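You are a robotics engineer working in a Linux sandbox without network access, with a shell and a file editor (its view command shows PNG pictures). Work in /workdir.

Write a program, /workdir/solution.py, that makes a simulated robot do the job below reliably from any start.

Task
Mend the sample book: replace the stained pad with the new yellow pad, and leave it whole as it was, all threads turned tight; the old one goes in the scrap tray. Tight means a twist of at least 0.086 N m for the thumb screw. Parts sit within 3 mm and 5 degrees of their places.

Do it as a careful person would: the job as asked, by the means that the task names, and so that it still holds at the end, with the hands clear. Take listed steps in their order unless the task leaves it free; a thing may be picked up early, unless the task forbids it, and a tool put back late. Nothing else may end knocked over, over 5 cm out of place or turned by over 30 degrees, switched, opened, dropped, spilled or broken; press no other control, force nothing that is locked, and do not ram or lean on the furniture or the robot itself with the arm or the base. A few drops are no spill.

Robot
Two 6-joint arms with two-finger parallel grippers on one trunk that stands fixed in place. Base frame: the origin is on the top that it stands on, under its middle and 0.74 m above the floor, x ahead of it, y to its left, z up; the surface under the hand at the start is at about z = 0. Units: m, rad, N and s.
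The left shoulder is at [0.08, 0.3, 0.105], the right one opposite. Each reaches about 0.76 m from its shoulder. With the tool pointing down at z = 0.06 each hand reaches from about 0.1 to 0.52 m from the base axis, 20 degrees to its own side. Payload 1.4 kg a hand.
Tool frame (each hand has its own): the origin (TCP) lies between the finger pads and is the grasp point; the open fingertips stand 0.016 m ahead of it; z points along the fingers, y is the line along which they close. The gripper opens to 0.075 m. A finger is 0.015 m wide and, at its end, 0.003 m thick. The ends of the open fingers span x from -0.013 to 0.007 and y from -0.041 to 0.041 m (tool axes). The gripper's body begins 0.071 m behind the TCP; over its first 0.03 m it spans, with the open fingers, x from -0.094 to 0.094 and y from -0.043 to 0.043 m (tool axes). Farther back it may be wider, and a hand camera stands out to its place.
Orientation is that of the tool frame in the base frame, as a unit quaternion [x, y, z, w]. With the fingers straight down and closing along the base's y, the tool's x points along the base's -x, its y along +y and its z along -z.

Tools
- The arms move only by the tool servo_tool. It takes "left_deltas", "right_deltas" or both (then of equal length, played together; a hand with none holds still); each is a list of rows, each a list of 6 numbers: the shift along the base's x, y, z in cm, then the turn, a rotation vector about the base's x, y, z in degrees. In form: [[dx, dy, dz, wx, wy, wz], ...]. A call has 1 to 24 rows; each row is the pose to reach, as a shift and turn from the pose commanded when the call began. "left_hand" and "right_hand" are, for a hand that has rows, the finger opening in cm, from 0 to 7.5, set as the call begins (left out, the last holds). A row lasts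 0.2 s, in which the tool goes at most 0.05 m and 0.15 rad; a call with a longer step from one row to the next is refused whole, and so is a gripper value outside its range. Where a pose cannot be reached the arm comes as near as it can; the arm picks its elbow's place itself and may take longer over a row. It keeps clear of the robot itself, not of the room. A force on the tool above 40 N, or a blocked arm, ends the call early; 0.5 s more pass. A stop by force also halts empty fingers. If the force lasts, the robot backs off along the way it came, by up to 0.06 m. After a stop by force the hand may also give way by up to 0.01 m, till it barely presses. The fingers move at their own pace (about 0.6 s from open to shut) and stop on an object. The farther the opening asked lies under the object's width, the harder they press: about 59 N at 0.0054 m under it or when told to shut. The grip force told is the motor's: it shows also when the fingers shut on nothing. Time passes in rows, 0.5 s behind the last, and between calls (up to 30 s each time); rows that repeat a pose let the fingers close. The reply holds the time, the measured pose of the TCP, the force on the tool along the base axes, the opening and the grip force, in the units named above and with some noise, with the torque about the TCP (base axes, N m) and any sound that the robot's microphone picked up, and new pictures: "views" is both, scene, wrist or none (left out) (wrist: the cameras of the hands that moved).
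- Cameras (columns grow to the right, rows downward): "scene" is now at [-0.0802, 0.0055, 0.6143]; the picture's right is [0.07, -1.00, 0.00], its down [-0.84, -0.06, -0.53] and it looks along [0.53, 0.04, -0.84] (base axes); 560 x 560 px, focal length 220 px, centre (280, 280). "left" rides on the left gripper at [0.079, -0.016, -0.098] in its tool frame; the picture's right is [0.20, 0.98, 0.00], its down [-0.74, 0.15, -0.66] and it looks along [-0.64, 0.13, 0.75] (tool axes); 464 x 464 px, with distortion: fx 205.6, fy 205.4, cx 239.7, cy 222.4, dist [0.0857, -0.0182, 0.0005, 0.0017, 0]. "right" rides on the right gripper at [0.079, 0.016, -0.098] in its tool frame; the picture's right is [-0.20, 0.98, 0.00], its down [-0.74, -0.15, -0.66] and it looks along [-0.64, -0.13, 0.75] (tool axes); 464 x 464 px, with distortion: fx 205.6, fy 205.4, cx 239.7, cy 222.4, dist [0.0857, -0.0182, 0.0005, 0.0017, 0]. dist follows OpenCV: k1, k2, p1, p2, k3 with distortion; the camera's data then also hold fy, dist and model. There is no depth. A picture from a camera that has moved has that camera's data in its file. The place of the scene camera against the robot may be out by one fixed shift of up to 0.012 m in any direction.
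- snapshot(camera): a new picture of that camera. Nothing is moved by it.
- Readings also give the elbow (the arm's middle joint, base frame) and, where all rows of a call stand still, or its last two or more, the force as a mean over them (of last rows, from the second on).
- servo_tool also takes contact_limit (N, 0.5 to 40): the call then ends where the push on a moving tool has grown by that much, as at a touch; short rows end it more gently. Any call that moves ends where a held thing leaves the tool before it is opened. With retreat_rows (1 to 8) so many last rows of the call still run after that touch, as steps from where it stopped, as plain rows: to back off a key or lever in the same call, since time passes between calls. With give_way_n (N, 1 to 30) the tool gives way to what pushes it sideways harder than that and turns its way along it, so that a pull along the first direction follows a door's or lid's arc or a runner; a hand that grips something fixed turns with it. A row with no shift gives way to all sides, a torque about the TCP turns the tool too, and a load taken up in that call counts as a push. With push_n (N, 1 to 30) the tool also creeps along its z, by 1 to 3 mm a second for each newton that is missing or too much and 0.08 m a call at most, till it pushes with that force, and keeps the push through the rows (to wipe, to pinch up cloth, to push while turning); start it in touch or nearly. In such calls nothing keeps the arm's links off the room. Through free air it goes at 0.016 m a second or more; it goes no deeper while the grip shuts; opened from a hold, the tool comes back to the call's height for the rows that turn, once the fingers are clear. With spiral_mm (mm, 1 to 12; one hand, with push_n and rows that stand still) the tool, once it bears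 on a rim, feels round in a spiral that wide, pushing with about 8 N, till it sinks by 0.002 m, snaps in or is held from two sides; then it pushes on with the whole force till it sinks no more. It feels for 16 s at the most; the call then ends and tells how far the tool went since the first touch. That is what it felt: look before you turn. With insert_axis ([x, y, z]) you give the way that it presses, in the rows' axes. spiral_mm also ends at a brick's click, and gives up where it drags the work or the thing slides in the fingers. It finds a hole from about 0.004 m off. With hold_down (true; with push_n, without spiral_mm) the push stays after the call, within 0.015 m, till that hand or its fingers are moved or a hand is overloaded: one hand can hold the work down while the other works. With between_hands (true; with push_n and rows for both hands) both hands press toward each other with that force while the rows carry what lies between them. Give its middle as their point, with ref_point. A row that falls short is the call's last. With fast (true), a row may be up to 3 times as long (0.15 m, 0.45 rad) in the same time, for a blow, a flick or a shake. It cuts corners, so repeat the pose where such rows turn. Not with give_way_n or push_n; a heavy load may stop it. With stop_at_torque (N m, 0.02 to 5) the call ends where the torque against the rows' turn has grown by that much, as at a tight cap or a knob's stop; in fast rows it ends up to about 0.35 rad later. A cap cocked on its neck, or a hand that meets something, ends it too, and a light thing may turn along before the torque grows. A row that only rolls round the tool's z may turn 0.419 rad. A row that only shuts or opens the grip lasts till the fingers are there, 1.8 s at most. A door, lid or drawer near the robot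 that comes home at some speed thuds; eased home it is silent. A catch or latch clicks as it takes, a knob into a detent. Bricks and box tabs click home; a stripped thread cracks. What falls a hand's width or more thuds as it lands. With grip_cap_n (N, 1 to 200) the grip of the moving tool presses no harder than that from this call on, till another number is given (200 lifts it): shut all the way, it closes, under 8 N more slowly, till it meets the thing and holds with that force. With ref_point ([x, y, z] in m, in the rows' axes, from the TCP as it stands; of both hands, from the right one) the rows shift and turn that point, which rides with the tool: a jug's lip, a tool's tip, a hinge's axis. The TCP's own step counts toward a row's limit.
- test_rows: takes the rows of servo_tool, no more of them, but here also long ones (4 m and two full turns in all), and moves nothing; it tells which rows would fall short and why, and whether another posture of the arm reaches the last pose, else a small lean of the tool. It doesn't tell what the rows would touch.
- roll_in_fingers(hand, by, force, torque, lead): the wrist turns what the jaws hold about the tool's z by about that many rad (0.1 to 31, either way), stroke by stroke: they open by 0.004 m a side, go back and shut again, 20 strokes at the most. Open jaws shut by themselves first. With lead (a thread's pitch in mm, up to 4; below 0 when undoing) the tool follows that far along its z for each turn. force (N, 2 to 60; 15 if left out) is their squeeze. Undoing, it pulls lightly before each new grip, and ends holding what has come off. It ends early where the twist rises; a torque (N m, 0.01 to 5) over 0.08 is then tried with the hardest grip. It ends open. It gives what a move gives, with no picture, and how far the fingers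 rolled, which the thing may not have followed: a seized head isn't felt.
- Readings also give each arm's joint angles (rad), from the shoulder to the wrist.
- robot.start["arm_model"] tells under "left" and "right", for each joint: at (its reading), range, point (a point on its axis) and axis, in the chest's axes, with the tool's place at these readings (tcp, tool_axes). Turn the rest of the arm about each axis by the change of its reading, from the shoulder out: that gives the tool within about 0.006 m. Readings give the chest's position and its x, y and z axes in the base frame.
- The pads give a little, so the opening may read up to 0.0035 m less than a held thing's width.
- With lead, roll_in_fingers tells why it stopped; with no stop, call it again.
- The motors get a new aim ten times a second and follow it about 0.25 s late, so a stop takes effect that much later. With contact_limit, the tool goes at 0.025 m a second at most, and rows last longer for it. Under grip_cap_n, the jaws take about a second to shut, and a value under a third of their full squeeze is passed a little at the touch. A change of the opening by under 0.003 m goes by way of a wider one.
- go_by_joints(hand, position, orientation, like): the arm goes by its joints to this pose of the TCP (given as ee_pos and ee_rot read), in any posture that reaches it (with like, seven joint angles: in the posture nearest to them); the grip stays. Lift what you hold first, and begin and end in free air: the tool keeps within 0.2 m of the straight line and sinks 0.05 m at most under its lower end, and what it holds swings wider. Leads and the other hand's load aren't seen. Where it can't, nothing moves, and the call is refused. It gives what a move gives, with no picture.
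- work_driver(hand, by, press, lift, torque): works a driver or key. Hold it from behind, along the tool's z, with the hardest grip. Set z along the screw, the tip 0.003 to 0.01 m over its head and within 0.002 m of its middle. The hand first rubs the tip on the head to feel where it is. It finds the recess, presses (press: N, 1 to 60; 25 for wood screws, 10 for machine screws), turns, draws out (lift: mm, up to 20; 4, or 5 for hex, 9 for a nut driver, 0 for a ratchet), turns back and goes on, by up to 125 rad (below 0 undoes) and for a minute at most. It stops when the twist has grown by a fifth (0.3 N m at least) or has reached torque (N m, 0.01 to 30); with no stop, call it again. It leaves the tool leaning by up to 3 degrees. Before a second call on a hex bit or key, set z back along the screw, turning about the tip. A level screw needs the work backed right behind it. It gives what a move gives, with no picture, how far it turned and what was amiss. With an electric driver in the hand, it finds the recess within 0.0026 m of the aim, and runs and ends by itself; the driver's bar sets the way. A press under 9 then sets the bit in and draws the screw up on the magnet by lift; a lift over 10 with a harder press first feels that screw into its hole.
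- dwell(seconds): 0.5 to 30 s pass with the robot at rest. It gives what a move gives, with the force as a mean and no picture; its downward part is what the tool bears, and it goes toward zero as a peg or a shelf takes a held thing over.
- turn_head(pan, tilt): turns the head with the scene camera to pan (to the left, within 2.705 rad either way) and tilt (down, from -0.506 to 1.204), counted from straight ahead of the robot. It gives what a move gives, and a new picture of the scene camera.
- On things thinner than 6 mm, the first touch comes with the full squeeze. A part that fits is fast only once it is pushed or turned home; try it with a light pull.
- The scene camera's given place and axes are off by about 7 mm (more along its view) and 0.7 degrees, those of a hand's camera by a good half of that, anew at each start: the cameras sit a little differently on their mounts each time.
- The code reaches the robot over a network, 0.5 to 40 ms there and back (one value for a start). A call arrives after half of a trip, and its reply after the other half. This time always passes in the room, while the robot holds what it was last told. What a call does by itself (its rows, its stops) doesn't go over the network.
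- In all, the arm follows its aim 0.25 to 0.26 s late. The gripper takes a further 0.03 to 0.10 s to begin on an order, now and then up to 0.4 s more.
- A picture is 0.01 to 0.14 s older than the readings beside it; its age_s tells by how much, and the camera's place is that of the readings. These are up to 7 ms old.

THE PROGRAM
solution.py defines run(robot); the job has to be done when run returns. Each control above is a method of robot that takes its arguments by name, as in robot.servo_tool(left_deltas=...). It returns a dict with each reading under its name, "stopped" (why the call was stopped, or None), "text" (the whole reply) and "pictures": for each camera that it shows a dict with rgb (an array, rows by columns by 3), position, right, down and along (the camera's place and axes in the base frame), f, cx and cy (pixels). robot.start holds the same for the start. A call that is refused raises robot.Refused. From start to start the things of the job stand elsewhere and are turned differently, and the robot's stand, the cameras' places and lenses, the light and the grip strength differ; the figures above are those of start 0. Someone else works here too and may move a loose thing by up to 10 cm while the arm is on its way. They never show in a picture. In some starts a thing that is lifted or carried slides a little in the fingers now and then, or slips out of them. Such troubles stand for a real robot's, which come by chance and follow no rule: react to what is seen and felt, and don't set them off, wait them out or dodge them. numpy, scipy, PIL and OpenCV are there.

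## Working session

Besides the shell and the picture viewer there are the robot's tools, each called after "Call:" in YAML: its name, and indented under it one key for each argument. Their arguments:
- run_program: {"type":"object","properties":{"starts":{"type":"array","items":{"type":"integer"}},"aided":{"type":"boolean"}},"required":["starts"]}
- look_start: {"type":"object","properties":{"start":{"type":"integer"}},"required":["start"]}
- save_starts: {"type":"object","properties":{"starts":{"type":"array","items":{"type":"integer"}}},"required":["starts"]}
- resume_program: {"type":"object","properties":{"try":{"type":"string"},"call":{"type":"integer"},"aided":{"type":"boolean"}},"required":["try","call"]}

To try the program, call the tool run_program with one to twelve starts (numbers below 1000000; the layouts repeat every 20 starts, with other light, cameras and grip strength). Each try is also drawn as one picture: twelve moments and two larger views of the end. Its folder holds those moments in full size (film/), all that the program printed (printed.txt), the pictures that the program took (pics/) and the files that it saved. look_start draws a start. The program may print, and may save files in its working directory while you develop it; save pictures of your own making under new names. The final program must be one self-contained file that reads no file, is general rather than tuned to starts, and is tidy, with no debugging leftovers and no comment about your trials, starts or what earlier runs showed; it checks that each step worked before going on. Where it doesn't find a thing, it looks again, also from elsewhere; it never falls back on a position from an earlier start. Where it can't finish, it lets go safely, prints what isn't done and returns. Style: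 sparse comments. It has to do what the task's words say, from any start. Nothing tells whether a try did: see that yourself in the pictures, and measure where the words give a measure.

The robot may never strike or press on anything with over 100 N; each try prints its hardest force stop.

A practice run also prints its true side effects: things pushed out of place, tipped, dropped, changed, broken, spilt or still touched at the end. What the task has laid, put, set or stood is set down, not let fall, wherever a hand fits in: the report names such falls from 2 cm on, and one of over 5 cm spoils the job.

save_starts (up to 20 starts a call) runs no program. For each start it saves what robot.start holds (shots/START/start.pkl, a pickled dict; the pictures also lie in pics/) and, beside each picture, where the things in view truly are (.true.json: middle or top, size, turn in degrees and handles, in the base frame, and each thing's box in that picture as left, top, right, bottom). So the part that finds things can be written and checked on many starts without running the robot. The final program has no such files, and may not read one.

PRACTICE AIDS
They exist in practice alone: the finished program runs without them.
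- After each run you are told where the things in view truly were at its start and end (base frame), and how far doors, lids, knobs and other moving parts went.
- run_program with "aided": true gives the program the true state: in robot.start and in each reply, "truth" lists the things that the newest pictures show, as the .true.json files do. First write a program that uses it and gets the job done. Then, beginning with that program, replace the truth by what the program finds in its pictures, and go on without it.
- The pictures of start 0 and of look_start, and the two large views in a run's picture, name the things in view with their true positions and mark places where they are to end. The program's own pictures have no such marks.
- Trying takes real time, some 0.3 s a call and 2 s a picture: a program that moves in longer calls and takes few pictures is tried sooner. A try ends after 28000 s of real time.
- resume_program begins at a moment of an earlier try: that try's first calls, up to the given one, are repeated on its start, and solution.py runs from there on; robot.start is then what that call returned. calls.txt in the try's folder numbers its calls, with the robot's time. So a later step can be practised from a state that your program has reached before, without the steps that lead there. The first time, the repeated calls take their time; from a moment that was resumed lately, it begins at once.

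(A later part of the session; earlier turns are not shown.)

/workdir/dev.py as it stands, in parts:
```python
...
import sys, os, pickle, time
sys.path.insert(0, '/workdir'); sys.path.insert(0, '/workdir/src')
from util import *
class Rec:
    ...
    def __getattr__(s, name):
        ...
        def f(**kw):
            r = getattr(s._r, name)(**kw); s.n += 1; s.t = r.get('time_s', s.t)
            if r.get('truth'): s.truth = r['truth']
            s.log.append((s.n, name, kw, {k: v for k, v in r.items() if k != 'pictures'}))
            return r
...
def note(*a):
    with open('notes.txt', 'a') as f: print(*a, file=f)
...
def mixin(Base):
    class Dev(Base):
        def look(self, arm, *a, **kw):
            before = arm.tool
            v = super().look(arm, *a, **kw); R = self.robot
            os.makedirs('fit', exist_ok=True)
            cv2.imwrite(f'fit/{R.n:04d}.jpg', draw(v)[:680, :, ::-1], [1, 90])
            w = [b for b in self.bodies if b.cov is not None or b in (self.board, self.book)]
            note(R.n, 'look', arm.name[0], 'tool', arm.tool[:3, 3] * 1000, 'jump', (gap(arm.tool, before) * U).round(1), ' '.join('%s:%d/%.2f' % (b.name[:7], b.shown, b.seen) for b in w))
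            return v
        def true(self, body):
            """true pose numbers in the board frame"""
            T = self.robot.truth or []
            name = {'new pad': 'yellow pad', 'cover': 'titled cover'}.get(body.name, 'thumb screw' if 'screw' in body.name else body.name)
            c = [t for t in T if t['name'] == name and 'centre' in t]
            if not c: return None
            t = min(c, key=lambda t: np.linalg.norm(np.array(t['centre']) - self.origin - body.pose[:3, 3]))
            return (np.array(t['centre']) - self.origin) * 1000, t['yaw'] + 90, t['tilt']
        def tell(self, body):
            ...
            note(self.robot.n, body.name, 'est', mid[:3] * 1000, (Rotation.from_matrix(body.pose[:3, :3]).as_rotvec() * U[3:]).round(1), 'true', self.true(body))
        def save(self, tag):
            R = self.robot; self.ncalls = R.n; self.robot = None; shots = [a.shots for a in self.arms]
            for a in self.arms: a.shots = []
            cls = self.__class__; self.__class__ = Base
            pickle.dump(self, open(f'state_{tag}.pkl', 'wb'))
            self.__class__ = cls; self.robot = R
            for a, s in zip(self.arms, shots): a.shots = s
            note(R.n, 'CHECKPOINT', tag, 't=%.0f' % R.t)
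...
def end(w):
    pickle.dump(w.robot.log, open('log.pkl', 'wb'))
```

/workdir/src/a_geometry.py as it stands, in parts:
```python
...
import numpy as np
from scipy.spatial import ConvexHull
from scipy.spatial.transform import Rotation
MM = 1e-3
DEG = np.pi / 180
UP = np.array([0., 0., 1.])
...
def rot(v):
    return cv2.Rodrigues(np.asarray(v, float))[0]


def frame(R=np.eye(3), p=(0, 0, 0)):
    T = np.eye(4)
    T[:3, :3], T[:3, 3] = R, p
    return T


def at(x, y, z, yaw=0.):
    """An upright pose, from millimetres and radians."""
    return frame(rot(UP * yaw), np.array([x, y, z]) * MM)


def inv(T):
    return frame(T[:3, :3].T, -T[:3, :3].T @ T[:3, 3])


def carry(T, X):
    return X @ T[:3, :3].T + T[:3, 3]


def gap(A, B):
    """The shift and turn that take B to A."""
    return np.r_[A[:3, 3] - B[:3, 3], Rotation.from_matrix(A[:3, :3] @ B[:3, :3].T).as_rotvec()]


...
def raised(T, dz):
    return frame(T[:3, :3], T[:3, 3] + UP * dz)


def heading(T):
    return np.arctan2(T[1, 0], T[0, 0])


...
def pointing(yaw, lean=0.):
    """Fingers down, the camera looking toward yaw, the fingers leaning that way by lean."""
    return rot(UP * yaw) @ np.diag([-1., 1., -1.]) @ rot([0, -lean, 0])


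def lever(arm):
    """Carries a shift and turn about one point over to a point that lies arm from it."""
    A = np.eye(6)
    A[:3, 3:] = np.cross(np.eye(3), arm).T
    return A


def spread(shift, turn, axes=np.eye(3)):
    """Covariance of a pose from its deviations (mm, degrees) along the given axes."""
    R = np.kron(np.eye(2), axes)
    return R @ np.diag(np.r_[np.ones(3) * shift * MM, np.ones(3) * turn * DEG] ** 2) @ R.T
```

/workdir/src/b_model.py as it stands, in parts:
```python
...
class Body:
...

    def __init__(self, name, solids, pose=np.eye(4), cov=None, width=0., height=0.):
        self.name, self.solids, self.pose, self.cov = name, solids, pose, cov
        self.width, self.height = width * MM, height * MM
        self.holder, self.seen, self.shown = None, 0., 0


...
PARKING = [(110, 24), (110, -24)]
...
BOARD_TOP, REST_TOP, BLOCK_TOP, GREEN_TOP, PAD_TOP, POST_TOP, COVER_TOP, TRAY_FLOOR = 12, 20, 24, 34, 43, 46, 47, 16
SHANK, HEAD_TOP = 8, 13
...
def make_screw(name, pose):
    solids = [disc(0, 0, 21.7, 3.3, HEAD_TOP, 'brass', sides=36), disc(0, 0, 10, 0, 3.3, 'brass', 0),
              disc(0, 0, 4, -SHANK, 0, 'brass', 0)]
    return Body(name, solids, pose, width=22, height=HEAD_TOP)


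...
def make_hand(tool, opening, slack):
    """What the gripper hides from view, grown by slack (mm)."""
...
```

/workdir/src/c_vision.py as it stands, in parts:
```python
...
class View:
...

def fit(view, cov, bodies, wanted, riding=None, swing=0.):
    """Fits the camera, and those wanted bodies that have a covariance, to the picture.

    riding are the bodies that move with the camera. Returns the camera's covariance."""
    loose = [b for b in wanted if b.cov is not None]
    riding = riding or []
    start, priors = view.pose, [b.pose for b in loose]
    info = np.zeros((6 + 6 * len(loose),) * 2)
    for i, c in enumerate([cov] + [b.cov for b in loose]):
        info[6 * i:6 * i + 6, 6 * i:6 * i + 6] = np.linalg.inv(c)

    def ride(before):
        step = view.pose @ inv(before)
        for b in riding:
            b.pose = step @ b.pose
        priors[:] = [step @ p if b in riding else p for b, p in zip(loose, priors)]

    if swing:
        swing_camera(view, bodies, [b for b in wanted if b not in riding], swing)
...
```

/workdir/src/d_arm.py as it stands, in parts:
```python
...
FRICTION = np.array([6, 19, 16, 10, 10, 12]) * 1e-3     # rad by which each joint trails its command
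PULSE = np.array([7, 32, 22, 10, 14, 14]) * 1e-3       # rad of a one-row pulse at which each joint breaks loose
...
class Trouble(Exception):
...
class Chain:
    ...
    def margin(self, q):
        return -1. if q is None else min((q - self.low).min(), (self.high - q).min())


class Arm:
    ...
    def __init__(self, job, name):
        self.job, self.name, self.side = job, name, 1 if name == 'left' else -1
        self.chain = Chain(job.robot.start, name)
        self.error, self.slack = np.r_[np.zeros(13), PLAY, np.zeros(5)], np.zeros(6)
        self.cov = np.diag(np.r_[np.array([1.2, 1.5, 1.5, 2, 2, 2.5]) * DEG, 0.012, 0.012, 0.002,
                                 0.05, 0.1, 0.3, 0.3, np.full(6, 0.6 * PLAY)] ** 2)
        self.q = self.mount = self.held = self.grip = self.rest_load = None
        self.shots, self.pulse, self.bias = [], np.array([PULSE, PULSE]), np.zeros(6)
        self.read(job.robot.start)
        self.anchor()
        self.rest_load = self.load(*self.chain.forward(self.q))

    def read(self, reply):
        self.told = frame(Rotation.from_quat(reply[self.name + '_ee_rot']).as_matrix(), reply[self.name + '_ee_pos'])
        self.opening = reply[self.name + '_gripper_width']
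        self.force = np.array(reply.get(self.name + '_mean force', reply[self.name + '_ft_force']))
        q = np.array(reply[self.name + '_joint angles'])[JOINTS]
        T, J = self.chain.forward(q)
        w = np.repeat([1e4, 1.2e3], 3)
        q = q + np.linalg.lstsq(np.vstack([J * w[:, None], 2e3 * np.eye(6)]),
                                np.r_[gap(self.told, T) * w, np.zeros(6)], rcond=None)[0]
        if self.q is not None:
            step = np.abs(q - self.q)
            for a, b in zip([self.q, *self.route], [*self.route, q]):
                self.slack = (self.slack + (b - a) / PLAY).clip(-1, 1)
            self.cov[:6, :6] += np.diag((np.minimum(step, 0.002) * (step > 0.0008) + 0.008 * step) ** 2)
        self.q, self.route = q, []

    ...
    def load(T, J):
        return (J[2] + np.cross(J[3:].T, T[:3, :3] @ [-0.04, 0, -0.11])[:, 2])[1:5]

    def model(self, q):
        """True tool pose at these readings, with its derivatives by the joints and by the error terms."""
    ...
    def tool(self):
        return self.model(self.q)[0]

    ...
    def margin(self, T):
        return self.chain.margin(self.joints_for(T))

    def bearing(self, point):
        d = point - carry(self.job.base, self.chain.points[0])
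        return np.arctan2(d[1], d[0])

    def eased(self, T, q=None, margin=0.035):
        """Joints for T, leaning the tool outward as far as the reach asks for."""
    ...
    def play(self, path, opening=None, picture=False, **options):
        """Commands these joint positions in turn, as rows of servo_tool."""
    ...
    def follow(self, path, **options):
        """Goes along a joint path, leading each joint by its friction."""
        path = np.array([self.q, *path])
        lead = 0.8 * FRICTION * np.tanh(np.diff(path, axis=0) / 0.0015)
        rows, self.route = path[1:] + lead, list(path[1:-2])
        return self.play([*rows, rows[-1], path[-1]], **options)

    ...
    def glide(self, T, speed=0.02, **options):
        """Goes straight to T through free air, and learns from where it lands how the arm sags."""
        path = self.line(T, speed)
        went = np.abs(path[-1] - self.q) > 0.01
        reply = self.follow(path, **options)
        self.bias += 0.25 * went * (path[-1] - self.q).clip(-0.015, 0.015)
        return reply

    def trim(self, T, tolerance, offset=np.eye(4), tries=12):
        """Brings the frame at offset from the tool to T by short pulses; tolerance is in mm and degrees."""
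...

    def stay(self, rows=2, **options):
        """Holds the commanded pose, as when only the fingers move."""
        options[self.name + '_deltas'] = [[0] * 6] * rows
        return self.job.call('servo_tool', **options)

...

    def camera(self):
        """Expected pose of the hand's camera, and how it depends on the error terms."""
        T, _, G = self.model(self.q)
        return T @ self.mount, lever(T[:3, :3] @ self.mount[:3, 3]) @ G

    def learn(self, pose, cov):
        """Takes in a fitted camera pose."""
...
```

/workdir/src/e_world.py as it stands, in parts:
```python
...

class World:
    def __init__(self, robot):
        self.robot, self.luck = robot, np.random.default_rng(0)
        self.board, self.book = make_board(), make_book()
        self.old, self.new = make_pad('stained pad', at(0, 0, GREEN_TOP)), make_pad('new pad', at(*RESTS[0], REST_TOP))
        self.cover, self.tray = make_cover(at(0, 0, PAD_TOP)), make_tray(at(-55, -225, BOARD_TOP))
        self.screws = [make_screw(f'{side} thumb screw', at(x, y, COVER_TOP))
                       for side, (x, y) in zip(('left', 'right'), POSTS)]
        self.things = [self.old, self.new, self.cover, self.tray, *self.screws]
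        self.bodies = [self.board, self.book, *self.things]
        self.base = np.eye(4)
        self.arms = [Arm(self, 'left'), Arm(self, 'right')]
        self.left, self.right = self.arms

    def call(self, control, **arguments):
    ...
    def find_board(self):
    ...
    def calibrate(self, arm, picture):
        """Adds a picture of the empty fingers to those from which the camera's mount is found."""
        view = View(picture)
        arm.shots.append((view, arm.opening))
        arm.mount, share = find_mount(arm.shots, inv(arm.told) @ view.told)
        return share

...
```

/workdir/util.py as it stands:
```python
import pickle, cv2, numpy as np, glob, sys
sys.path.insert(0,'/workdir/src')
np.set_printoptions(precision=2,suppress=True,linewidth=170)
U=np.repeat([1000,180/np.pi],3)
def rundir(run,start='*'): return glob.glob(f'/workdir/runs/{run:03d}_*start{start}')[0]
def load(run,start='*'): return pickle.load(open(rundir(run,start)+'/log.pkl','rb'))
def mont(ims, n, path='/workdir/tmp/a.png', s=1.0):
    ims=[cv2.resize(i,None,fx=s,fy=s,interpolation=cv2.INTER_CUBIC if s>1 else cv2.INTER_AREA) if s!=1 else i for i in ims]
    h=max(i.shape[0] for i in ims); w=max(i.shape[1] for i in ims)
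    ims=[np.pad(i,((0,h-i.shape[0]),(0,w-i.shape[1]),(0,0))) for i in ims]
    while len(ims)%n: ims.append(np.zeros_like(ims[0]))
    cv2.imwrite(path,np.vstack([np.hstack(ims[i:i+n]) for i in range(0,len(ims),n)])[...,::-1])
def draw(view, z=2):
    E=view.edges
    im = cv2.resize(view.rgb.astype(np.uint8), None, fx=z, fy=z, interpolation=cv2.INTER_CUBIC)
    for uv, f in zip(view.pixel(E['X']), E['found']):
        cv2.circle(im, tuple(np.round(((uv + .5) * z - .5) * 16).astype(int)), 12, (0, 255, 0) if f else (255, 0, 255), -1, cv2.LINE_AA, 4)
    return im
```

```bash
cd /workdir && python3 - <<'EOF'
s=open('src/c_vision.py').read()
s=s.replace('''def fit(view, cov, bodies, wanted, riding=None, swing=0.):
    """Fits the camera, and those wanted bodies that have a covariance, to the picture.

    riding are the bodies that move with the camera. Returns the camera's covariance."""
    loose = [b for b in wanted if b.cov is not None]
    riding = riding or []
    start, priors = view.pose, [b.pose for b in loose]
    info = np.zeros((6 + 6 * len(loose),) * 2)
    for i, c in enumerate([cov] + [b.cov for b in loose]):
        info[6 * i:6 * i + 6, 6 * i:6 * i + 6] = np.linalg.inv(c)
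''','''def fit(view, cov, bodies, wanted, riding=(), swing=0.):
    """Fits the camera, and those wanted bodies that have a covariance, to the picture.

    riding are the bodies that move with the camera. Returns the camera's covariance."""
    loose = [b for b in wanted if b.cov is not None]
    start, priors = view.pose, [b.pose for b in loose]
    links = np.eye(6 + 6 * len(loose))
    for i, b in enumerate(loose):
        if b.holder in loose:
            k = loose.index(b.holder)
            links[6 * i + 6:6 * i + 12, 6 * k + 6:6 * k + 12] = lever(b.pose[:3, 3] - b.holder.pose[:3, 3])
    info = np.linalg.inv(links @ block_diag(cov, *[b.cov for b in loose]) @ links.T)
''')
open('src/c_vision.py','w').write(s)
s=open('src/a_geometry.py').read()
s=s.replace("from scipy.spatial import ConvexHull","from scipy.linalg import block_diag\nfrom scipy.spatial import ConvexHull")
s=s.replace("np.r_[np.ones(3) * shift * MM, np.ones(3) * turn * DEG] ** 2)","np.r_[np.ones(3) * shift * MM, np.ones(3) * turn * DEG] ** 2 + 1e-11)")
open('src/a_geometry.py','w').write(s)
s=open('src/b_model.py').read()
s=s.replace("self.holder, self.seen, self.shown = None, 0., 0","self.holder, self.seat, self.seen, self.shown = None, None, 0., 0")
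open('src/b_model.py','w').write(s)

s=open('src/d_arm.py').read()
s=s.replace('''    def stay(''','''    def press(self, depth):
        """Lowers the tool by the shoulder alone, which keeps it from straying sideways."""
        shoulder = np.eye(6)[1] / -self.model(self.q)[1][2, 1]
        lead = np.sign(shoulder) * FRICTION
        steps = np.linspace(0, depth, int(depth / (1.5 * MM)) + 2)
        self.play([self.q + lead + shoulder * d for d in [*steps, depth, depth]])

    def relax(self, **options):
        """Takes the command back to where the arm stands."""
        return self.play([self.q] * 3, **options)

    def stay(''')
a=s.index("    def stay("); b=s.index("    def camera(")
s=s[:a]+s[b:]
s=s.replace('''        self.shots, self.pulse''','''        self.route, self.shots = [], []
        self.pulse''').replace("self.bias = [], np.array([PULSE","self.bias = np.array([PULSE")
s=s.replace('''        self.force = np.array(reply.get(self.name + '_mean force', reply[self.name + '_ft_force']))
''','''        self.twist = reply[self.name + '_ft_torque'][2]
''')
open('src/d_arm.py','w').write(s)

s=open('src/e_world.py').read()
a=s.index("    def look(")
s=s[:a]+'''    def seat(self, thing, pose):
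        """Notes that a thing sits on the book's posts, at this pose in the book."""
        thing.holder, thing.seat, thing.pose = self.book, pose, self.book.pose @ pose

    def look(self, arm, loose=None, empty=False):
        """Takes a picture with the hand's camera and updates the arm, its load, the book and the loose things.

        loose gives the covariance of each body that may be off its place; empty also finds the camera's mount."""
        picture = self.call('snapshot', camera=arm.name)['pictures'][arm.name]
        if empty:
            self.calibrate(arm, picture)
        view = View(picture)
        view.pose, G = arm.camera()
        cov = G @ arm.cov @ G.T + 1e-10 * np.eye(6)
        hand = make_hand(arm.tool, arm.opening, 1.2)
        hands = [hand] + [make_hand(other.tool, other.opening, 8) for other in self.arms if other is not arm]
        self.book.cov = JOSTLED if self.jostled else STILL
        for thing in self.things:
            thing.cov = None
            if thing.holder is self.book:
                thing.pose, thing.cov = self.book.pose @ thing.seat, STILL
        riding = [hand]
        if arm.held:
            arm.held.pose = arm.tool @ arm.grip
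            arm.held.cov = spread(arm.held.slip[:3], arm.held.slip[3:], arm.tool[:3, :3])
            riding.append(arm.held)
        for body, doubt in (loose or {}).items():
            body.cov = doubt
        wanted = [self.board] + [b for b in self.bodies if b.cov is not None]
        doubt = 2.5 * np.sqrt(np.trace(cov[3:, 3:]) / 3 + np.trace(cov[:3, :3]) / 0.12)
        cov = fit(view, cov, self.bodies + hands, wanted, riding, min(doubt, 0.2) if doubt > 0.035 else 0)
        arm.learn(view.pose, cov)
        if arm.held:
            arm.grip = arm.mount @ inv(view.pose) @ arm.held.pose
        self.jostled = False
        return view
'''
s=s.replace('''class World:''','''STILL = spread([0.2, 0.2, 0], [0, 0, 0.12])
JOSTLED = spread([0.7, 0.7, 0], [0, 0, 0.4])
SHIFTED = spread([3, 3, 0], [0, 0, 3])
ASKEW = spread([2, 2, 3], [3, 3, 2])


class World:''')
s=s.replace("""        self.base = np.eye(4)
""","""        for thing in (self.old, self.cover, *self.screws):
            self.seat(thing, thing.pose)
        self.base, self.jostled = np.eye(4), True
""")
open('src/e_world.py','w').write(s)
s=open('src/b_model.py').read()
s=s.replace("cov=None, width=0., height=0.):","width=0., height=0., slip=(1.5, 0.3, 1, 0.5, 2, 0.5)):")
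s=s.replace("self.name, self.solids, self.pose, self.cov = name, solids, pose, cov","self.name, self.solids, self.pose, self.cov, self.slip = name, solids, pose, None, slip")
s=s.replace("width=22, height=HEAD_TOP)","width=22, height=HEAD_TOP, slip=(0.4, 0.05, 0.1, 0, 0.3, 0))")
open('src/b_model.py','w').write(s)
EOF
cat > src/f_job.py <<'EOF'
from e_world import *
# ---------------------------------------------------------------- the job

CLEAR = 92 * MM             # height of the TCP at which the empty fingers pass over everything
CARRY = 53 * MM             # height of the underside of a carried thing
HOLD = 21.5 * MM            # of the TCP over the collar of a gripped screw
PITCH, THREAD = 0.7 * MM, 6
SQUEEZE = 26                # N; the fingers slip on a screw's head at about 0.011 N m for each newton
ROUGH, FINE = (1.2, 1.2, 2, 2, 2, 4), (0.3, 0.3, 1.5, 1.5, 1.5, 0.2)


def screw_grip(screw, yaw):
    return frame(pointing(yaw), screw.pose[:3, 3] + UP * HOLD)


class Job(World):
    def travel(self, arm, T, height=CLEAR, **options):
        """Goes up to this height, across, and down to T."""
        if arm.tool[2, 3] < height - 4 * MM:
            arm.glide(raised(arm.tool, height - arm.tool[2, 3]), 0.01)
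        arm.glide(raised(T, max(height - T[2, 3], 0)), 0.025, **options)
        if T[2, 3] < height:
            arm.glide(T, 0.01)

    def begin(self, arm):
        """Finds the mount of the hand's camera and the arm's errors, on the way to the book."""
        self.calibrate(arm, self.robot.start['pictures'][arm.name])
        self.look(arm)
        for x, y, z, yaw in ((0, 190, 120, 20), (-20, 130, 110, 70), (0, 90, 110, 30)):
            arm.glide(frame(pointing(-arm.side * yaw * DEG), np.array([x, arm.side * y, z]) * MM))
            self.look(arm, empty=True)

    def withdraw(self, arm):
        home = carry(self.base, np.array([0.27, arm.side * 0.35, 0.13]))
        self.travel(arm, frame(pointing(heading(self.base)), home), 0.105)

    def swing_room(self, arm, screw):
        """The yaws between which the hand can turn about a screw."""
        top = raised(screw.pose, 8 * MM)[:3, 3] + UP * HOLD
        yaws = arm.bearing(top) + np.arange(-100, 101, 10) * DEG
        good = np.r_[0, [arm.margin(frame(pointing(yaw), top)) > 0.04 for yaw in yaws], 0]
        runs = np.flatnonzero(np.diff(good)).reshape(-1, 2)
        if not len(runs):
            return 0., 0.
        first, last = runs[np.diff(runs).argmax()]
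        return yaws[first], yaws[last - 1]

    def swing(self, arm, centre, start, end, rise, step, **options):
        """Turns the hand about the upright through centre."""
        path = [arm.q]
        for t in np.linspace(0, 1, int(abs(end - start) / step) + 3)[1:]:
            path.append(arm.eased(frame(pointing(start + t * (end - start)), centre + UP * rise * t), path[-1], 0.02))
        arm.follow(path[1:], fast=True, **options)
        arm.bias += 0.25 * (path[-1] - arm.q).clip(-0.015, 0.015) * (arm.opening > 0.03)

    def close_on(self, arm, thing, pose, tolerance, loose=None):
        """Brings the open fingers to pose(), which may change with each look, and shuts them on the thing."""
        for _ in range(4):
            self.look(arm, loose)
            if (np.abs(gap(pose(), arm.tool)) < 1.5 * np.array(tolerance) * np.repeat([MM, DEG], 3)).all():
                break
            if arm.trim(pose(), tolerance) and tolerance is ROUGH:
                break
        arm.relax(opening=0, grip_cap_n=SQUEEZE)
        self.jostled = thing.holder is self.book
        if not -3.5 * MM < arm.opening - thing.width < 1.5 * MM:
            raise Trouble(f'the {thing.name} is not between the fingers')

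    def hold(self, arm, thing):
        """Notes that the thing now rides in the fingers, which have centred it."""
        arm.held, arm.grip, thing.holder = thing, inv(arm.tool) @ thing.pose, None
        arm.grip[1, 3] = -(arm.grip[1, :3] @ [0, 0, thing.height / 2])

    def let_go(self, arm, room=12 * MM):
        arm.relax(opening=arm.opening + room)
        arm.held = None

    def stroke(self, arm, screw, start, end, tolerance=ROUGH):
        """Swings the open hand to start, grips the screw and turns it to end."""
        now = arm.bearing(screw.pose[:3, 3])
        now += (heading(arm.tool) - np.pi - now + np.pi) % (2 * np.pi) - np.pi
        if arm.opening < 0.03:
            self.let_go(arm, 16 * MM)
        self.swing(arm, screw.pose[:3, 3] + UP * (HOLD + 2 * MM), now, start, -2 * MM, 0.3)
        self.close_on(arm, screw, lambda: screw_grip(screw, start), tolerance)
        self.turn(arm, screw, start, end)

    def turn(self, arm, screw, start, end):
        rise = PITCH * (end - start) / (2 * np.pi)
        self.swing(arm, screw.pose[:3, 3] + UP * (HOLD - MM), start, end, rise, 0.22)
        height = np.clip(screw.seat[2, 3] + rise - COVER_TOP * MM, 0, PITCH * THREAD)
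        self.seat(screw, raised(screw.seat, COVER_TOP * MM + height - screw.seat[2, 3]))

    def unscrew(self, arm, screw):
        """Turns the screw out, and ends holding it clear of the cover."""
        low, high = self.swing_room(arm, screw)
        self.travel(arm, raised(screw_grip(screw, low), 22 * MM), opening=0.04)
        self.look(arm)
        arm.glide(screw_grip(screw, low), 0.008)
        # the thread lets go in the middle of the last stroke, so the screw is never left loose in the post
        last = min(high - low, np.pi)
        before = 2 * np.pi * THREAD - last / 2
        count = int(np.ceil(before / (high - low)))
        for _ in range(count):
            self.stroke(arm, screw, low, low + before / count)
        for _ in range(2 * count):
            self.stroke(arm, screw, low, low + last, (0.5, 0.5, 1.5, 1.5, 1.5, 4))
            self.look(arm)
            self.hold(arm, screw)
            start = arm.tool
            arm.glide(raised(start, 9 * MM), 0.002)
            self.look(arm, {self.book: ASKEW})
            return

    def park(self, arm, screw, hole, yaw):
        goal = at(*hole, BLOCK_TOP)
        grip_yaw = heading(arm.tool) - np.pi - heading(screw.pose)
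        goal = at(*hole, BLOCK_TOP, yaw - grip_yaw)
        arm.glide(raised(arm.tool, CARRY + SHANK * MM - screw.pose[2, 3]), 0.005)
        here = at(60, hole[1] * 1.5, CARRY / MM + SHANK, yaw - grip_yaw)
        arm.glide(here @ inv(arm.grip), 0.02)
        arm.glide(raised(goal, (SHANK + 5) * MM) @ inv(arm.grip), 0.01)
        self.insert(arm, lambda: goal, SHANK * MM, (0.4, 0.4, 1.5, 3, 3, 10))
        self.let_go(arm, 16 * MM)

    def insert(self, arm, goal, depth, tolerance, slack=1.3 * MM):
        """Lowers the held thing to goal(), over the last depth of which it runs in a hole or on the posts."""
        thing = arm.held
        for attempt in range(8):
            shift = np.r_[np.cos(2.4 * attempt), np.sin(2.4 * attempt), 0] * 0.4 * MM * np.sqrt(max(attempt - 1, 0))
            for _ in range(5):
                self.look(arm)
                above = frame(p=shift + UP * (depth + 3 * MM)) @ goal()
                if (np.abs(gap(above, thing.pose)) < 1.3 * np.array(tolerance) * np.repeat([MM, DEG], 3)).all():
                    break
                if abs(above[2, 3] - thing.pose[2, 3]) > 4 * MM:
                    arm.glide(above @ inv(arm.grip), 0.004)
                arm.trim(above, tolerance, arm.grip)
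            self.debug('above', thing, goal())
            arm.press(thing.pose[2, 3] - goal()[2, 3] - depth + min(depth, 4 * MM) + 3 * MM)
            self.debug('pressed', thing, goal())
            if thing.pose[2, 3] < goal()[2, 3] + depth - 1.5 * MM:
                if thing.pose[2, 3] > goal()[2, 3] + slack:
                    arm.glide(raised(goal(), -2 * MM) @ inv(arm.grip), 0.002)
                self.jostled = True
                self.look(arm)
                self.debug('down', thing, goal())
                if thing.pose[2, 3] < goal()[2, 3] + slack:
                    return
            arm.glide(raised(arm.tool, goal()[2, 3] + depth + 3 * MM - thing.pose[2, 3]), 0.003)
            self.jostled = True
        raise Trouble(f'the {thing.name} would not go into place')
EOF
python3 - <<'EOF'
s=open('/workdir/dev.py').read()
s=s.replace("        def save(self, tag):","""        def debug(self, tag, thing, goal):
            note(self.robot.n, tag, gap(thing.pose, goal) * U, 'true', self.true(thing))
        def save(self, tag):""")
s=s.replace("return (np.array(t['centre']) - self.origin) * 1000, t['yaw'] + 90, t['tilt']","return ((np.array(t['centre']) - self.origin) * 1000).round().astype(int).tolist(), t['yaw'] + 90, t['tilt']")
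s=s.replace("note(R.n, 'look', arm.name[0], 'tool', arm.tool[:3, 3] * 1000, 'jump', (gap(arm.tool, before) * U).round(1), ' '.join('%s:%d/%.2f' % (b.name[:7], b.shown, b.seen) for b in w))",
"note(R.n, 'look', arm.name[0], (arm.tool[:3, 3] * 1000).round(1), 'jump', (gap(arm.tool, before) * U).round(1), 'book', (gap(self.book.pose, np.eye(4)) * U)[[0, 1, 2, 5]].round(1), ' '.join('%s:%d/%.2f' % (b.name[:4], b.shown, b.seen) for b in w if b.shown))")
s=s.replace("a.shots for a in self.arms]","a.shots for a in self.arms]")
open('/workdir/dev.py','w').write(s)
EOF
cat > tmp/reach.py <<'EOF'
import sys; sys.path.insert(0,'/workdir')
from util import *
from f_job import *
class R: pass
for st,(bx,by) in {3:(.332,-.027),0:(.332,.023),4:(.332,.073),7:(.332,.123),5:(.282,.123),15:(.282,.023)}.items():
    r=R(); r.start=pickle.load(open(f'/workdir/shots/{st}/start.pkl','rb'))
    w=Job(r); w.base=frame(p=(-bx,-by,0))
    for a in w.arms:
        for s in w.screws:
            lo,hi=w.swing_room(a,s); 
            print(st,a.name,s.name[:5],'swing',round(lo/DEG),round(hi/DEG),end=' | ')
        for h in PARKING:
            ys=np.arange(-180,181,15); m=[a.margin(frame(pointing(y*DEG),np.r_[h,58]*MM)) for y in ys]
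            print('hole',ys[np.argmax(m)],round(max(m),2),'at90: %.2f'%m[list(ys).index(-90*a.side)],end=' ')
        print()
EOF
python3 tmp/reach.py
```

```text
3 left left  swing -143 57 | 3 left right swing 0 0 | hole 75 0.12 at90: -1.00 hole -165 -0.09 at90: -1.00 
3 right left  swing -51 9 | 3 right right swing -63 137 | hole -75 0.14 at90: -1.00 hole -75 0.23 at90: 0.06 
0 left left  swing -138 62 | 0 left right swing -149 -99 | hole 75 0.23 at90: 0.05 hole 75 0.13 at90: -1.00 
0 right left  swing -47 -47 | 0 right right swing -57 143 | hole 165 -0.04 at90: -1.00 hole -75 0.13 at90: -1.00 
4 left left  swing -131 69 | 4 left right swing -145 55 | hole -135 0.29 at90: 0.20 hole 75 0.23 at90: 0.06 
4 right left  swing 0 0 | 4 right right swing -52 28 | hole -180 -1.0 at90: -1.00 hole 165 -0.06 at90: -1.00 
7 left left  swing -123 77 | 7 left right swing -139 61 | hole -120 0.33 at90: 0.28 hole 75 0.29 at90: 0.20 
7 right left  swing 0 0 | 7 right right swing -48 -38 | hole -180 -1.0 at90: -1.00 hole -180 -1.0 at90: -1.00 
5 left left  swing -127 73 | 5 left right swing -144 56 | hole 75 0.42 at90: 0.38 hole 60 0.37 at90: 0.32 
5 right left  swing 0 0 | 5 right right swing -43 7 | hole -180 -1.0 at90: -1.00 hole -75 -0.06 at90: -1.00 
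15 left left  swing -143 57 | 15 left right swing -154 46 | hole -135 0.32 at90: 0.23 hole -150 0.26 at90: 0.08 
15 right left  swing -42 -2 | 15 right right swing -52 148 | hole -60 0.13 at90: -1.00 hole 150 0.26 at90: 0.09 
```

```bash
cd /workdir && python3 - <<'EOF'
s=open('src/f_job.py').read()
s=s.replace('''class Job(World):
''','''def flat_grip(thing, side, lean, low):
    """The tool in the frame of a pad or cover, gripping across it with the fingertips low over its underside."""
    R = pointing(side * np.pi / 2, lean)
    tips = np.array([[5 * MM, 0, TIP], [-8 * MM, 0, TIP]]) @ R.T
    return frame(R, [0, -(R @ [-3 * MM, 0, 12 * MM])[1], low - tips[:, 2].min()])


def align(a, b):
    """The smallest rotation that takes the direction a to b."""
    axis = np.cross(a, b)
    return rot(axis / (np.linalg.norm(axis) + 1e-12) * np.arctan2(np.linalg.norm(axis), np.dot(a, b)))


class Job(World):
''')
s=s.replace('''        arm.held, arm.grip, thing.holder = thing, inv(arm.tool) @ thing.pose, None
        arm.grip[1, 3] = -(arm.grip[1, :3] @ [0, 0, thing.height / 2])
''','''        grip, middle = inv(arm.tool) @ thing.pose, UP * thing.height / 2
        if thing in self.screws:
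            R = align(grip[:3, 2], grip[:3, 2] * [1, 0, 1]) @ grip[:3, :3]
        else:
            R = align(grip[:3, 0], grip[:3, 0] * [0, 1, 0]) @ grip[:3, :3]
        arm.held, arm.grip, thing.holder = thing, frame(R, carry(grip, middle) * [1, 0, 1] - R @ middle), None
''')
s=s.replace("top = raised(screw.pose, 8 * MM)[:3, 3] + UP * HOLD","top = np.r_[screw.pose[:2, 3], (COVER_TOP + 5) * MM + HOLD]")
a=s.index("            self.look(arm)\n            self.hold(arm, screw)"); b=s.index("    def insert(")
s=s[:a]+'''            self.look(arm)
            self.hold(arm, screw)
            arm.glide(raised(arm.tool, 11 * MM), 0.002)
            self.look(arm, {self.book: ASKEW})
            self.debug('lifted', screw, self.book.pose)
            self.book.pose = at(*self.book.pose[:2, 3] / MM, 0, heading(self.book.pose))
            return

    def parking_grip(self, arm, point):
        """The tool for a screw that stands at point: turned to reach well, and leaning no more than it must."""
        above = point + UP * (HOLD + (SHANK + 5) * MM)
        yaws = arm.bearing(point) + np.arange(60, 111, 5) * DEG
        for lean in np.arange(0, 13, 2) * DEG:
            outward = rot(rot(UP * arm.bearing(point)) @ [0, -lean, 0])
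            margin, yaw = max((arm.margin(frame(outward @ pointing(yaw), above)), yaw) for yaw in yaws)
            if margin > 0.08:
                break
        return frame(outward @ pointing(yaw), point + outward @ UP * HOLD)

    def park(self, arm, screw, hole):
        mouth = at(*hole, BLOCK_TOP)[:3, 3]
        R = (self.parking_grip(arm, mouth) @ arm.grip)[:3, :3]
        goal = frame(R, mouth + R @ UP * SHANK * MM * 0.7 * [1, 1, 0])
        arm.glide(raised(arm.tool, CARRY + SHANK * MM - screw.pose[2, 3]), 0.005)
        arm.glide(frame(R, (screw.pose[:3, 3] + goal[:3, 3]) / 2 * [1, 1, 0] + UP * (CARRY + SHANK * MM)) @ inv(arm.grip))
        arm.glide(raised(goal, (SHANK + 5) * MM) @ inv(arm.grip), 0.01)
        self.insert(arm, lambda: goal, SHANK * MM, (0.4, 0.4, 1.5, 3, 3, 10))
        self.let_go(arm, 16 * MM)
        screw.pose = at(*hole, BLOCK_TOP)
        arm.glide(raised(arm.tool, 15 * MM), 0.005)
        self.look(arm, {screw: ASKEW})
        self.debug('parked', screw, at(*hole, BLOCK_TOP))

    def plan_grip(self, arm, thing, goal):
        low = 3 * MM if thing is not self.cover else max(-3 * MM, (BOARD_TOP + 0.7) * MM - thing.pose[2, 3])
        for lean in np.arange(0, 28, 3) * DEG:
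            for side in (-arm.side, arm.side):
                grip = flat_grip(thing, side, lean, low)
                if all(arm.margin(raised(pose, height) @ grip) > 0.08
                       for pose in (thing.pose, goal) for height in (0, CARRY + 3 * MM - pose[2, 3])):
                    return grip
        raise Trouble(f'the {arm.name} hand has no grip on the {thing.name}')

    def pick(self, arm, thing, goal):
        """Grips a pad or the cover so that it can be taken to goal, and lifts it."""
        loose = None if thing.holder else {thing: SHIFTED}
        grip = self.plan_grip(arm, thing, goal)
        self.travel(arm, raised(thing.pose @ grip, 22 * MM), opening=0.075)
        self.look(arm, loose)
        self.debug('found', thing, np.eye(4))
        arm.glide(thing.pose @ grip, 0.006)
        self.close_on(arm, thing, lambda: thing.pose @ grip, (0.7, 1.5, 0.9, 1.5, 1, 0.7), loose)
        self.look(arm, loose)
        self.hold(arm, thing)
        arm.glide(raised(arm.tool, CARRY - thing.pose[2, 3]), 0.003)
        self.jostled = True
        self.look(arm)
        self.debug('lifted', thing, np.eye(4))

    def bring(self, arm, goal, gap_left):
        """Carries the held thing level to gap_left over goal."""
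        arm.glide(raised(goal, CARRY - goal[2, 3]) @ inv(arm.grip), 0.02)
        if goal[2, 3] + gap_left < CARRY - 8 * MM:
            self.look(arm)
            arm.glide(raised(goal, gap_left) @ inv(arm.grip), 0.006)

    def set_down(self, arm, goal):
        thing = arm.held
        self.bring(arm, goal, 8 * MM)
        self.look(arm)
        arm.trim(raised(goal, 6 * MM), (1.5, 1.5, 3, 1, 1, 1), arm.grip)
        arm.glide(raised(goal, -2.5 * MM) @ inv(arm.grip), 0.002)
        self.look(arm)
        self.debug('down', thing, goal)
        self.let_go(arm, 10 * MM)
        arm.glide(raised(arm.tool, 25 * MM), 0.006)
        self.look(arm, {thing: ASKEW})
        self.debug('set', thing, goal)
        thing.pose = at(*thing.pose[:2, 3] / MM, goal[2, 3] / MM, heading(thing.pose))

    def stack(self, arm, height):
        """Threads the held pad or cover on the posts, down to this height."""
        thing, seat = arm.held, at(0, 0, height)
        depth = (POST_TOP - height) * MM
        self.bring(arm, self.book.pose @ seat, depth + 3 * MM)
        self.insert(arm, lambda: self.book.pose @ seat, depth, FINE)
        self.let_go(arm)
        self.seat(thing, seat)
        arm.glide(raised(arm.tool, 20 * MM), 0.006)
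        self.look(arm, {thing: ASKEW})
        self.debug('stacked', thing, self.book.pose @ seat)

'''+s[b:]
open('src/f_job.py','w').write(s)
EOF
cat > solution.py <<'EOF'
import sys; sys.path.insert(0, '/workdir')
from dev import *
from f_job import *
def run(robot):
    w = begin(Job, robot); t0 = time.time()
    try:
        w.find_board()
        L, R = w.arms
        w.begin(R); w.withdraw(R); w.begin(L); w.save('begun')
        for s, hole in zip(w.screws, PARKING):
            a = max(w.arms, key=lambda a: np.diff(w.swing_room(a, s))[0] + 0.3 * (a is L)); s.arm = a
            if a is R: w.withdraw(L)
            w.unscrew(a, s); w.save('out' + s.name[0])
            w.park(a, s, hole); w.save('parked' + s.name[0])
        if a is R: w.withdraw(R)
        goal = at(*RESTS[1], REST_TOP)
        w.pick(L, w.cover, goal); w.set_down(L, goal); w.withdraw(L); w.save('cover')
        goal = raised(w.tray.pose, 4 * MM)
        w.pick(R, w.old, goal); w.set_down(R, goal); w.withdraw(R); w.save('old')
        w.pick(L, w.new, at(0, 0, GREEN_TOP)); w.save('new')
        w.stack(L, GREEN_TOP); w.save('stacked')
        w.pick(L, w.cover, at(0, 0, PAD_TOP)); w.stack(L, PAD_TOP); w.save('covered')
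    finally:
        note(time.time() - t0, w.robot.t); end(w)
EOF
```

```text
(no output)
```

Call:
run_program:
  starts: [1,7]
  aided: true

```text
start 1: the program crashed; ended at 888 s after 628 calls; force stops 0; side effects: samples back tipped; samples back was pushed out of place; grey board is still touched; picture: runs/015_start1/film.png
truly, at the start (base frame, m): blue pad middle [0.332, 0.023, 0.02], turned -90.0 degrees; green pad middle [0.332, 0.023, 0.029], turned -90.0 degrees; yellow pad middle [0.272, 0.248, 0.025], turned -90.0 degrees; titled cover middle [0.332, 0.023, 0.045], turned -90.0 degrees; thumb screw middle [0.347, 0.078, 0.049], turned -90.0 degrees; thumb screw middle [0.347, -0.032, 0.049], turned -90.0 degrees; stained pad middle [0.332, 0.023, 0.038], turned -90.0 degrees; scrap tray top [0.277, -0.202, 0.016], turned -90.0 degrees; scrap tray middle [0.277, -0.202, 0.023], turned -90.0 degrees; grey work board middle [0.357, 0.023, 0.012], turned -90.0 degrees; back cover middle [0.332, 0.023, 0.029], turned -90.0 degrees; leaflet middle [0.634, 0.02, 0.133], turned -87.0 degrees; blue paste cloth middle [0.282, -0.62, 0.027], its own corners [[0.344, -0.62, 0.015], [0.302, -0.696, 0.006], [0.351, -0.654, 0.006], [0.242, -0.529, 0.001]], 20% lying open; rag tray middle [0.387, -0.632, 0.007], turned -90.0 degrees; yellow duster middle [0.514, -0.643, 0.024], its own corners [[0.421, -0.615, 0.007], [0.455, -0.665, 0.006], [0.565, -0.721, 0.006], [0.52, -0.542, 0.016]], 25% lying open
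truly, at the end (base frame, m): blue pad middle [0.387, -0.004, 0.045], turned -35.0 degrees; green pad middle [0.392, 0.005, 0.047], turned -34.0 degrees; yellow pad middle [0.275, 0.25, 0.025], turned -90.0 degrees; titled cover middle [0.404, 0.019, 0.052], turned -36.0 degrees; thumb screw middle [0.444, 0.049, 0.027], turned 6.0 degrees; thumb screw middle [0.452, -0.009, 0.036], turned -41.0 degrees; stained pad middle [0.397, 0.012, 0.047], turned -34.0 degrees; scrap tray top [0.281, -0.2, 0.016], turned -90.0 degrees; back cover middle [0.392, 0.002, 0.047], turned -35.0 degrees; grey work board middle [0.36, 0.025, 0.012], turned -90.0 degrees; leaflet middle [0.634, 0.02, 0.133], turned -87.0 degrees; scrap tray middle [0.281, -0.2, 0.023], turned -90.0 degrees; blue paste cloth middle [0.282, -0.62, 0.027], its own corners [[0.344, -0.62, 0.015], [0.302, -0.696, 0.006], [0.351, -0.654, 0.006], [0.242, -0.529, 0.001]], 20% lying open; rag tray middle [0.387, -0.632, 0.007], turned -90.0 degrees; yellow duster middle [0.514, -0.643, 0.024], its own corners [[0.421, -0.615, 0.007], [0.455, -0.665, 0.006], [0.565, -0.721, 0.006], [0.52, -0.542, 0.016]], 25% lying open
Traceback (most recent call last):
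  File "solution.py", line 14, in run
    w.park(a, s, hole); w.save('parked' + s.name[0])
    ~~~~~~^^^^^^^^^^^^
  File "/workdir/src/f_job.py", line 151, in park
    self.insert(arm, lambda: goal, SHANK * MM, (0.4, 0.4, 1.5, 3, 3, 10))
    ~~~~~~~~~~~^^^^^^^^^^^^^^^^^^^^^^^^^^^^^^^^^^^^^^^^^^^^^^^^^^^^^^^^^^
  File "/workdir/src/f_job.py", line 228, in insert
    arm.glide(above @ inv(arm.grip), 0.004)
    ~~~~~~~~~^^^^^^^^^^^^^^^^^^^^^^^^^^^^^^
  File "/workdir/src/d_arm.py", line 167, in glide
    reply = self.follow(path, **options)
  File "/workdir/src/d_arm.py", line 150, in follow
    return self.play([*rows, rows[-1], path[-1]], **options)
           ~~~~~~~~~^^^^^^^^^^^^^^^^^^^^^^^^^^^^^^^^^^^^^^^^
  File "/workdir/src/d_arm.py", line 142, in play
    raise Trouble(f"the {self.name} arm was stopped: {reply['stopped']}")
d_arm.Trouble: the left arm was stopped: stopped in row 11 (left hand): the held thing left the tool; the commanded pose is now the measured one

start 7: the program crashed; ended at 107 s after 61 calls; force stops 0; side effects: samples screw0 is still touched; picture: runs/015_start7/film.png
truly, at the start (base frame, m): blue pad middle [0.332, 0.123, 0.02], turned -90.0 degrees; green pad middle [0.332, 0.123, 0.029], turned -90.0 degrees; yellow pad middle [0.272, 0.348, 0.025], turned -90.0 degrees; titled cover middle [0.332, 0.123, 0.045], turned -90.0 degrees; thumb screw middle [0.347, 0.178, 0.049], turned -90.0 degrees; thumb screw middle [0.347, 0.068, 0.049], turned -90.0 degrees; stained pad middle [0.332, 0.123, 0.038], turned -90.0 degrees; scrap tray top [0.277, -0.102, 0.016], turned -90.0 degrees; grey work board middle [0.357, 0.123, 0.012], turned -90.0 degrees; back cover middle [0.332, 0.123, 0.029], turned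 -90.0 degrees; scrap tray middle [0.277, -0.102, 0.023], turned -90.0 degrees; rag tray middle [0.387, -0.532, 0.007], turned -90.0 degrees; blue paste cloth middle [0.282, -0.52, 0.027], its own corners [[0.344, -0.52, 0.015], [0.302, -0.596, 0.006], [0.351, -0.554, 0.006], [0.242, -0.429, 0.001]], 20% lying open; leaflet middle [0.637, 0.117, 0.133], turned -93.0 degrees; yellow duster middle [0.514, -0.543, 0.024], its own corners [[0.421, -0.515, 0.007], [0.455, -0.565, 0.006], [0.565, -0.621, 0.006], [0.52, -0.442, 0.016]], 25% lying open
truly, at the end (base frame, m): blue pad middle [0.332, 0.122, 0.02], turned -90.0 degrees; green pad middle [0.332, 0.122, 0.029], turned -90.0 degrees; yellow pad middle [0.272, 0.348, 0.025], turned -90.0 degrees; titled cover middle [0.332, 0.122, 0.045], turned -90.0 degrees; thumb screw middle [0.347, 0.177, 0.052], turned -51.0 degrees; thumb screw middle [0.347, 0.067, 0.049], turned -90.0 degrees; stained pad middle [0.332, 0.122, 0.038], turned -90.0 degrees; scrap tray top [0.277, -0.102, 0.016], turned -90.0 degrees; back cover middle [0.332, 0.122, 0.029], turned -90.0 degrees; grey work board middle [0.357, 0.123, 0.012], turned -90.0 degrees; blue paste cloth middle [0.282, -0.52, 0.027], its own corners [[0.344, -0.52, 0.015], [0.302, -0.596, 0.006], [0.351, -0.554, 0.006], [0.242, -0.429, 0.001]], 20% lying open; rag tray middle [0.387, -0.532, 0.007], turned -90.0 degrees; scrap tray middle [0.277, -0.102, 0.023], turned -90.0 degrees; leaflet middle [0.637, 0.117, 0.133], turned -93.0 degrees; yellow duster middle [0.514, -0.543, 0.024], its own corners [[0.421, -0.515, 0.007], [0.455, -0.565, 0.006], [0.565, -0.621, 0.006], [0.52, -0.442, 0.016]], 25% lying open
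Traceback (most recent call last):
  File "solution.py", line 13, in run
    w.unscrew(a, s); w.save('out' + s.name[0])
    ~~~~~~~~~^^^^^^
  File "/workdir/src/f_job.py", line 122, in unscrew
    self.stroke(arm, screw, low, low + before / count)
    ~~~~~~~~~~~^^^^^^^^^^^^^^^^^^^^^^^^^^^^^^^^^^^^^^^
  File "/workdir/src/f_job.py", line 102, in stroke
    self.close_on(arm, screw, lambda: screw_grip(screw, start), tolerance)
    ~~~~~~~~~~~~~^^^^^^^^^^^^^^^^^^^^^^^^^^^^^^^^^^^^^^^^^^^^^^^^^^^^^^^^^
  File "/workdir/src/f_job.py", line 80, in close_on
    raise Trouble(f'the {thing.name} is not between the fingers')
d_arm.Trouble: the left thumb screw is not between the fingers
```

```bash
cd /workdir && grep -v " look " runs/015_start1/notes.txt | cut -c1-160 | head -40; grep -B6 -A3 "lifted" runs/015_start1/notes.txt | cut -c1-200;  tail -4 runs/015_start7/notes.txt | cut -c1-200; python3 -c "
from util import *
for n,name,kw,r in load(15,7)[-3:]: print(n,name,{k:v for k,v in kw.items() if 'delt' not in k},r.get('left_gripper_width'),r.get('left_gripper_force'))"
```

```text
16 CHECKPOINT begun t=26
87 lifted [14.32 55.63 57.86  0.35  0.34 -0.  ] true ([14, 55, 60], 66.0, 1)
87 CHECKPOINT outl t=159
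96 above [-0.44  0.2  12.03  0.13 -0.01 -0.81] true ([110, 24, 37], 96.0, 0)
97 pressed [-2.14  0.62  3.78  0.45  0.83 -1.03] true ([109, 24, 30], 96.0, 1)
99 down [-1.24  0.97  0.91  0.2   0.06 -0.82] true ([109, 24, 27], 96.0, 1)
102 parked [-1.01 -0.55 -1.01  0.13 -0.22  0.  ] true ([109, 24, 27], 96.0, 0)
102 CHECKPOINT parkedl t=179
192 lifted [ 14.3  -54.75  52.38   0.21  -0.29   0.08] true ([15, -56, 60], -26.0, 1)
192 CHECKPOINT outr t=335
268 above [-26.46 -15.88  29.75 -10.64  11.61   5.25] true ([84, -38, 55], 21.0, 12)
270 pressed [-27.13 -16.34  27.84 -12.03  13.92   6.3 ] true ([84, -38, 55], 22.0, 13)
346 above [-23.67 -17.16  28.56 -12.21  12.97   5.02] true ([87, -40, 56], 21.0, 15)
348 pressed [-23.91 -18.06  26.84 -13.68  14.8    5.88] true ([88, -40, 56], 22.0, 16)
424 above [-21.15 -19.64  27.58 -13.35  12.34   3.76] true ([90, -43, 56], 19.0, 15)
426 pressed [-21.71 -20.15  25.34 -15.06  15.06   4.99] true ([92, -43, 56], 21.0, 17)
502 above [-18.28 -23.62  26.09 -16.79  10.71   3.12] true ([94, -46, 56], 20.0, 16)
503 pressed [-18.39 -24.49  23.33 -18.77  12.99   4.19] true ([95, -45, 56], 21.0, 18)
579 above [-11.27 -22.66  24.63 -13.97   8.02   1.91] true ([101, -45, 56], 16.0, 23)
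580 pressed [-10.82 -22.97  22.47 -15.59   9.72   2.78] true ([102, -45, 55], 17.0, 25)
1395.9663157463074 888.2
67 look l [15.1 55.3 71.4] jump [ 0.1  0.1 -0.2 -0.   0.1 -0. ] book [-0.1 -1.  -0.   0.7] work:316/0.74 book:120/0.30 cove:81/0.84 left:41/0.80
72 look l [13.9 55.4 72.2] jump [ 0.  -0.1  0.3 -0.  -0.1  0.1] book [-0.3 -1.1 -0.   0.5] work:314/0.76 book:106/0.29 cove:76/0.91 left:36/0.75
77 look l [13.9 54.3 71.8] jump [-0.3 -0.2 -0.1  0.   0.  -0.1] book [-0.1 -1.  -0.   0.5] work:316/0.75 book:111/0.19 cove:81/0.86 left:41/0.98
82 look l [14.3 53.8 71.6] jump [-0.1  0.  -0.1  0.   0.   0. ] book [ 0.1 -0.8 -0.   0.4] work:315/0.75 book:113/0.20 cove:83/0.88 left:41/0.98
85 look l [14.1 55.4 71.7] jump [-2.1  0.1  1.   0.1  0.3 -0.1] book [-1.2 -0.2 -0.   0.2] work:227/0.88 book:7/0.86 cove:159/0.94 left:19/0.89 righ:26/0.73
87 look l [14.  55.8 78.2] jump [ 0.3 -0.3  0.4 -0.1 -0.1  0. ] book [-1.1 -0.2 -0.1  0.1] work:236/0.86 book:4/0.75 cove:156/0.94 left:20/0.75 righ:26/0.81
87 lifted [14.32 55.63 57.86  0.35  0.34 -0.  ] true ([14, 55, 60], 66.0, 1)
87 CHECKPOINT outl t=159
91 look l [108.3  22.3  60. ] jump [-1.  -0.8 -0.4 -0.1  0.2 -0.2] book [-1.  -0.1 -0.   0.3] work:192/0.75 book:153/0.74 stai:41/1.00 cove:103/0.79 left:18/0.89 righ:12/0.58
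96 look l [109.9  25.   56.5] jump [-0.   0.4 -0.1 -0.   0.1  0.1] book [-1.  -0.1 -0.   0.4] work:185/0.74 book:151/0.77 stai:51/0.98 cove:104/0.73 left:17/0.94 righ:6/0.83
--
167 look l [ 14.1 -55.3  72.2] jump [ 0.   0.1 -0.   0.1 -0.   0.1] book [-2.1 -1.1 -0.  -0.1] work:228/0.75 book:164/0.65 cove:119/0.88 righ:40/0.95
172 look l [ 12.7 -55.7  72.1] jump [-0.2  0.  -0.2  0.   0.1 -0.1] book [-2.2 -1.2 -0.  -0. ] work:220/0.75 book:162/0.65 cove:130/0.85 righ:41/1.00
177 look l [ 14.1 -54.3  73.2] jump [ 0.1 -0.2  0.4 -0.1 -0.   0. ] book [-2.3 -1.2 -0.  -0. ] work:229/0.75 book:165/0.65 cove:122/0.86 righ:41/1.00
187 look l [ 12.8 -56.   71.4] jump [ 0.3  0.1  0.  -0.  -0.   0.1] book [-2.3 -1.2 -0.  -0. ] work:217/0.74 book:163/0.69 cove:120/0.89 righ:45/0.98
190 look l [ 15.1 -55.1  69.7] jump [-1.   1.2 -0.6  0.3  0.3  0.1] book [-0.9 -1.3 -0.   0.1] work:293/0.63 book:57/0.72 cove:125/0.92 righ:19/0.79
192 look l [ 15.7 -55.5  76.3] jump [-0.2 -0.3 -0.1 -0.1  0.1  0. ] book [ 0.4 -1.4  5.4 -0.1] work:302/0.68 book:78/0.67 cove:118/0.96 righ:19/0.79
192 lifted [ 14.3  -54.75  52.38   0.21  -0.29   0.08] true ([15, -56, 60], -26.0, 1)
192 CHECKPOINT outr t=335
196 look l [ 82.5 -33.8  68.1] jump [-1.4 -1.2 -1.  -0.   0.2 -0.3] book [ 0.4 -1.4 -0.  -0.1] work:190/0.24 book:173/0.01 cove:178/0.02 righ:18/0.78
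210 look l [ 85.5 -33.1  70.6] jump [ 0.3 -1.3  3.8 -0.5 -0.2  0.1] book [ 0.4 -1.4 -0.  -0.1] work:181/0.38 book:123/0.02 cove:121/0.04 righ:19/0.89
47 look l [14.5 57.6 69. ] jump [-0.1 -0.1  0.2 -0.  -0.   0. ] book [ 0.1 -0.9 -0.   0.3] work:233/0.77 book:49/0.82 cove:55/0.51 left:31/0.81
53 look l [15.5 56.9 69.9] jump [-0.   0.1 -0.3  0.   0.   0. ] book [ 0.2 -0.9 -0.   0.2] work:230/0.78 book:49/0.84 cove:53/0.55 left:35/0.86
59 look l [15.7 56.4 70.3] jump [-0.3 -0.6 -0.  -0.1  0.  -0.1] book [ 0.3 -1.  -0.   0.2] work:233/0.79 book:49/0.84 cove:57/0.54 left:36/0.83
121.19892024993896 106.7
59 snapshot {'camera': 'left'} None None
60 servo_tool {} 0.0365 0.0
61 servo_tool {'grip_cap_n': 26, 'left_hand': 0.0} 0.0244 0.0
```

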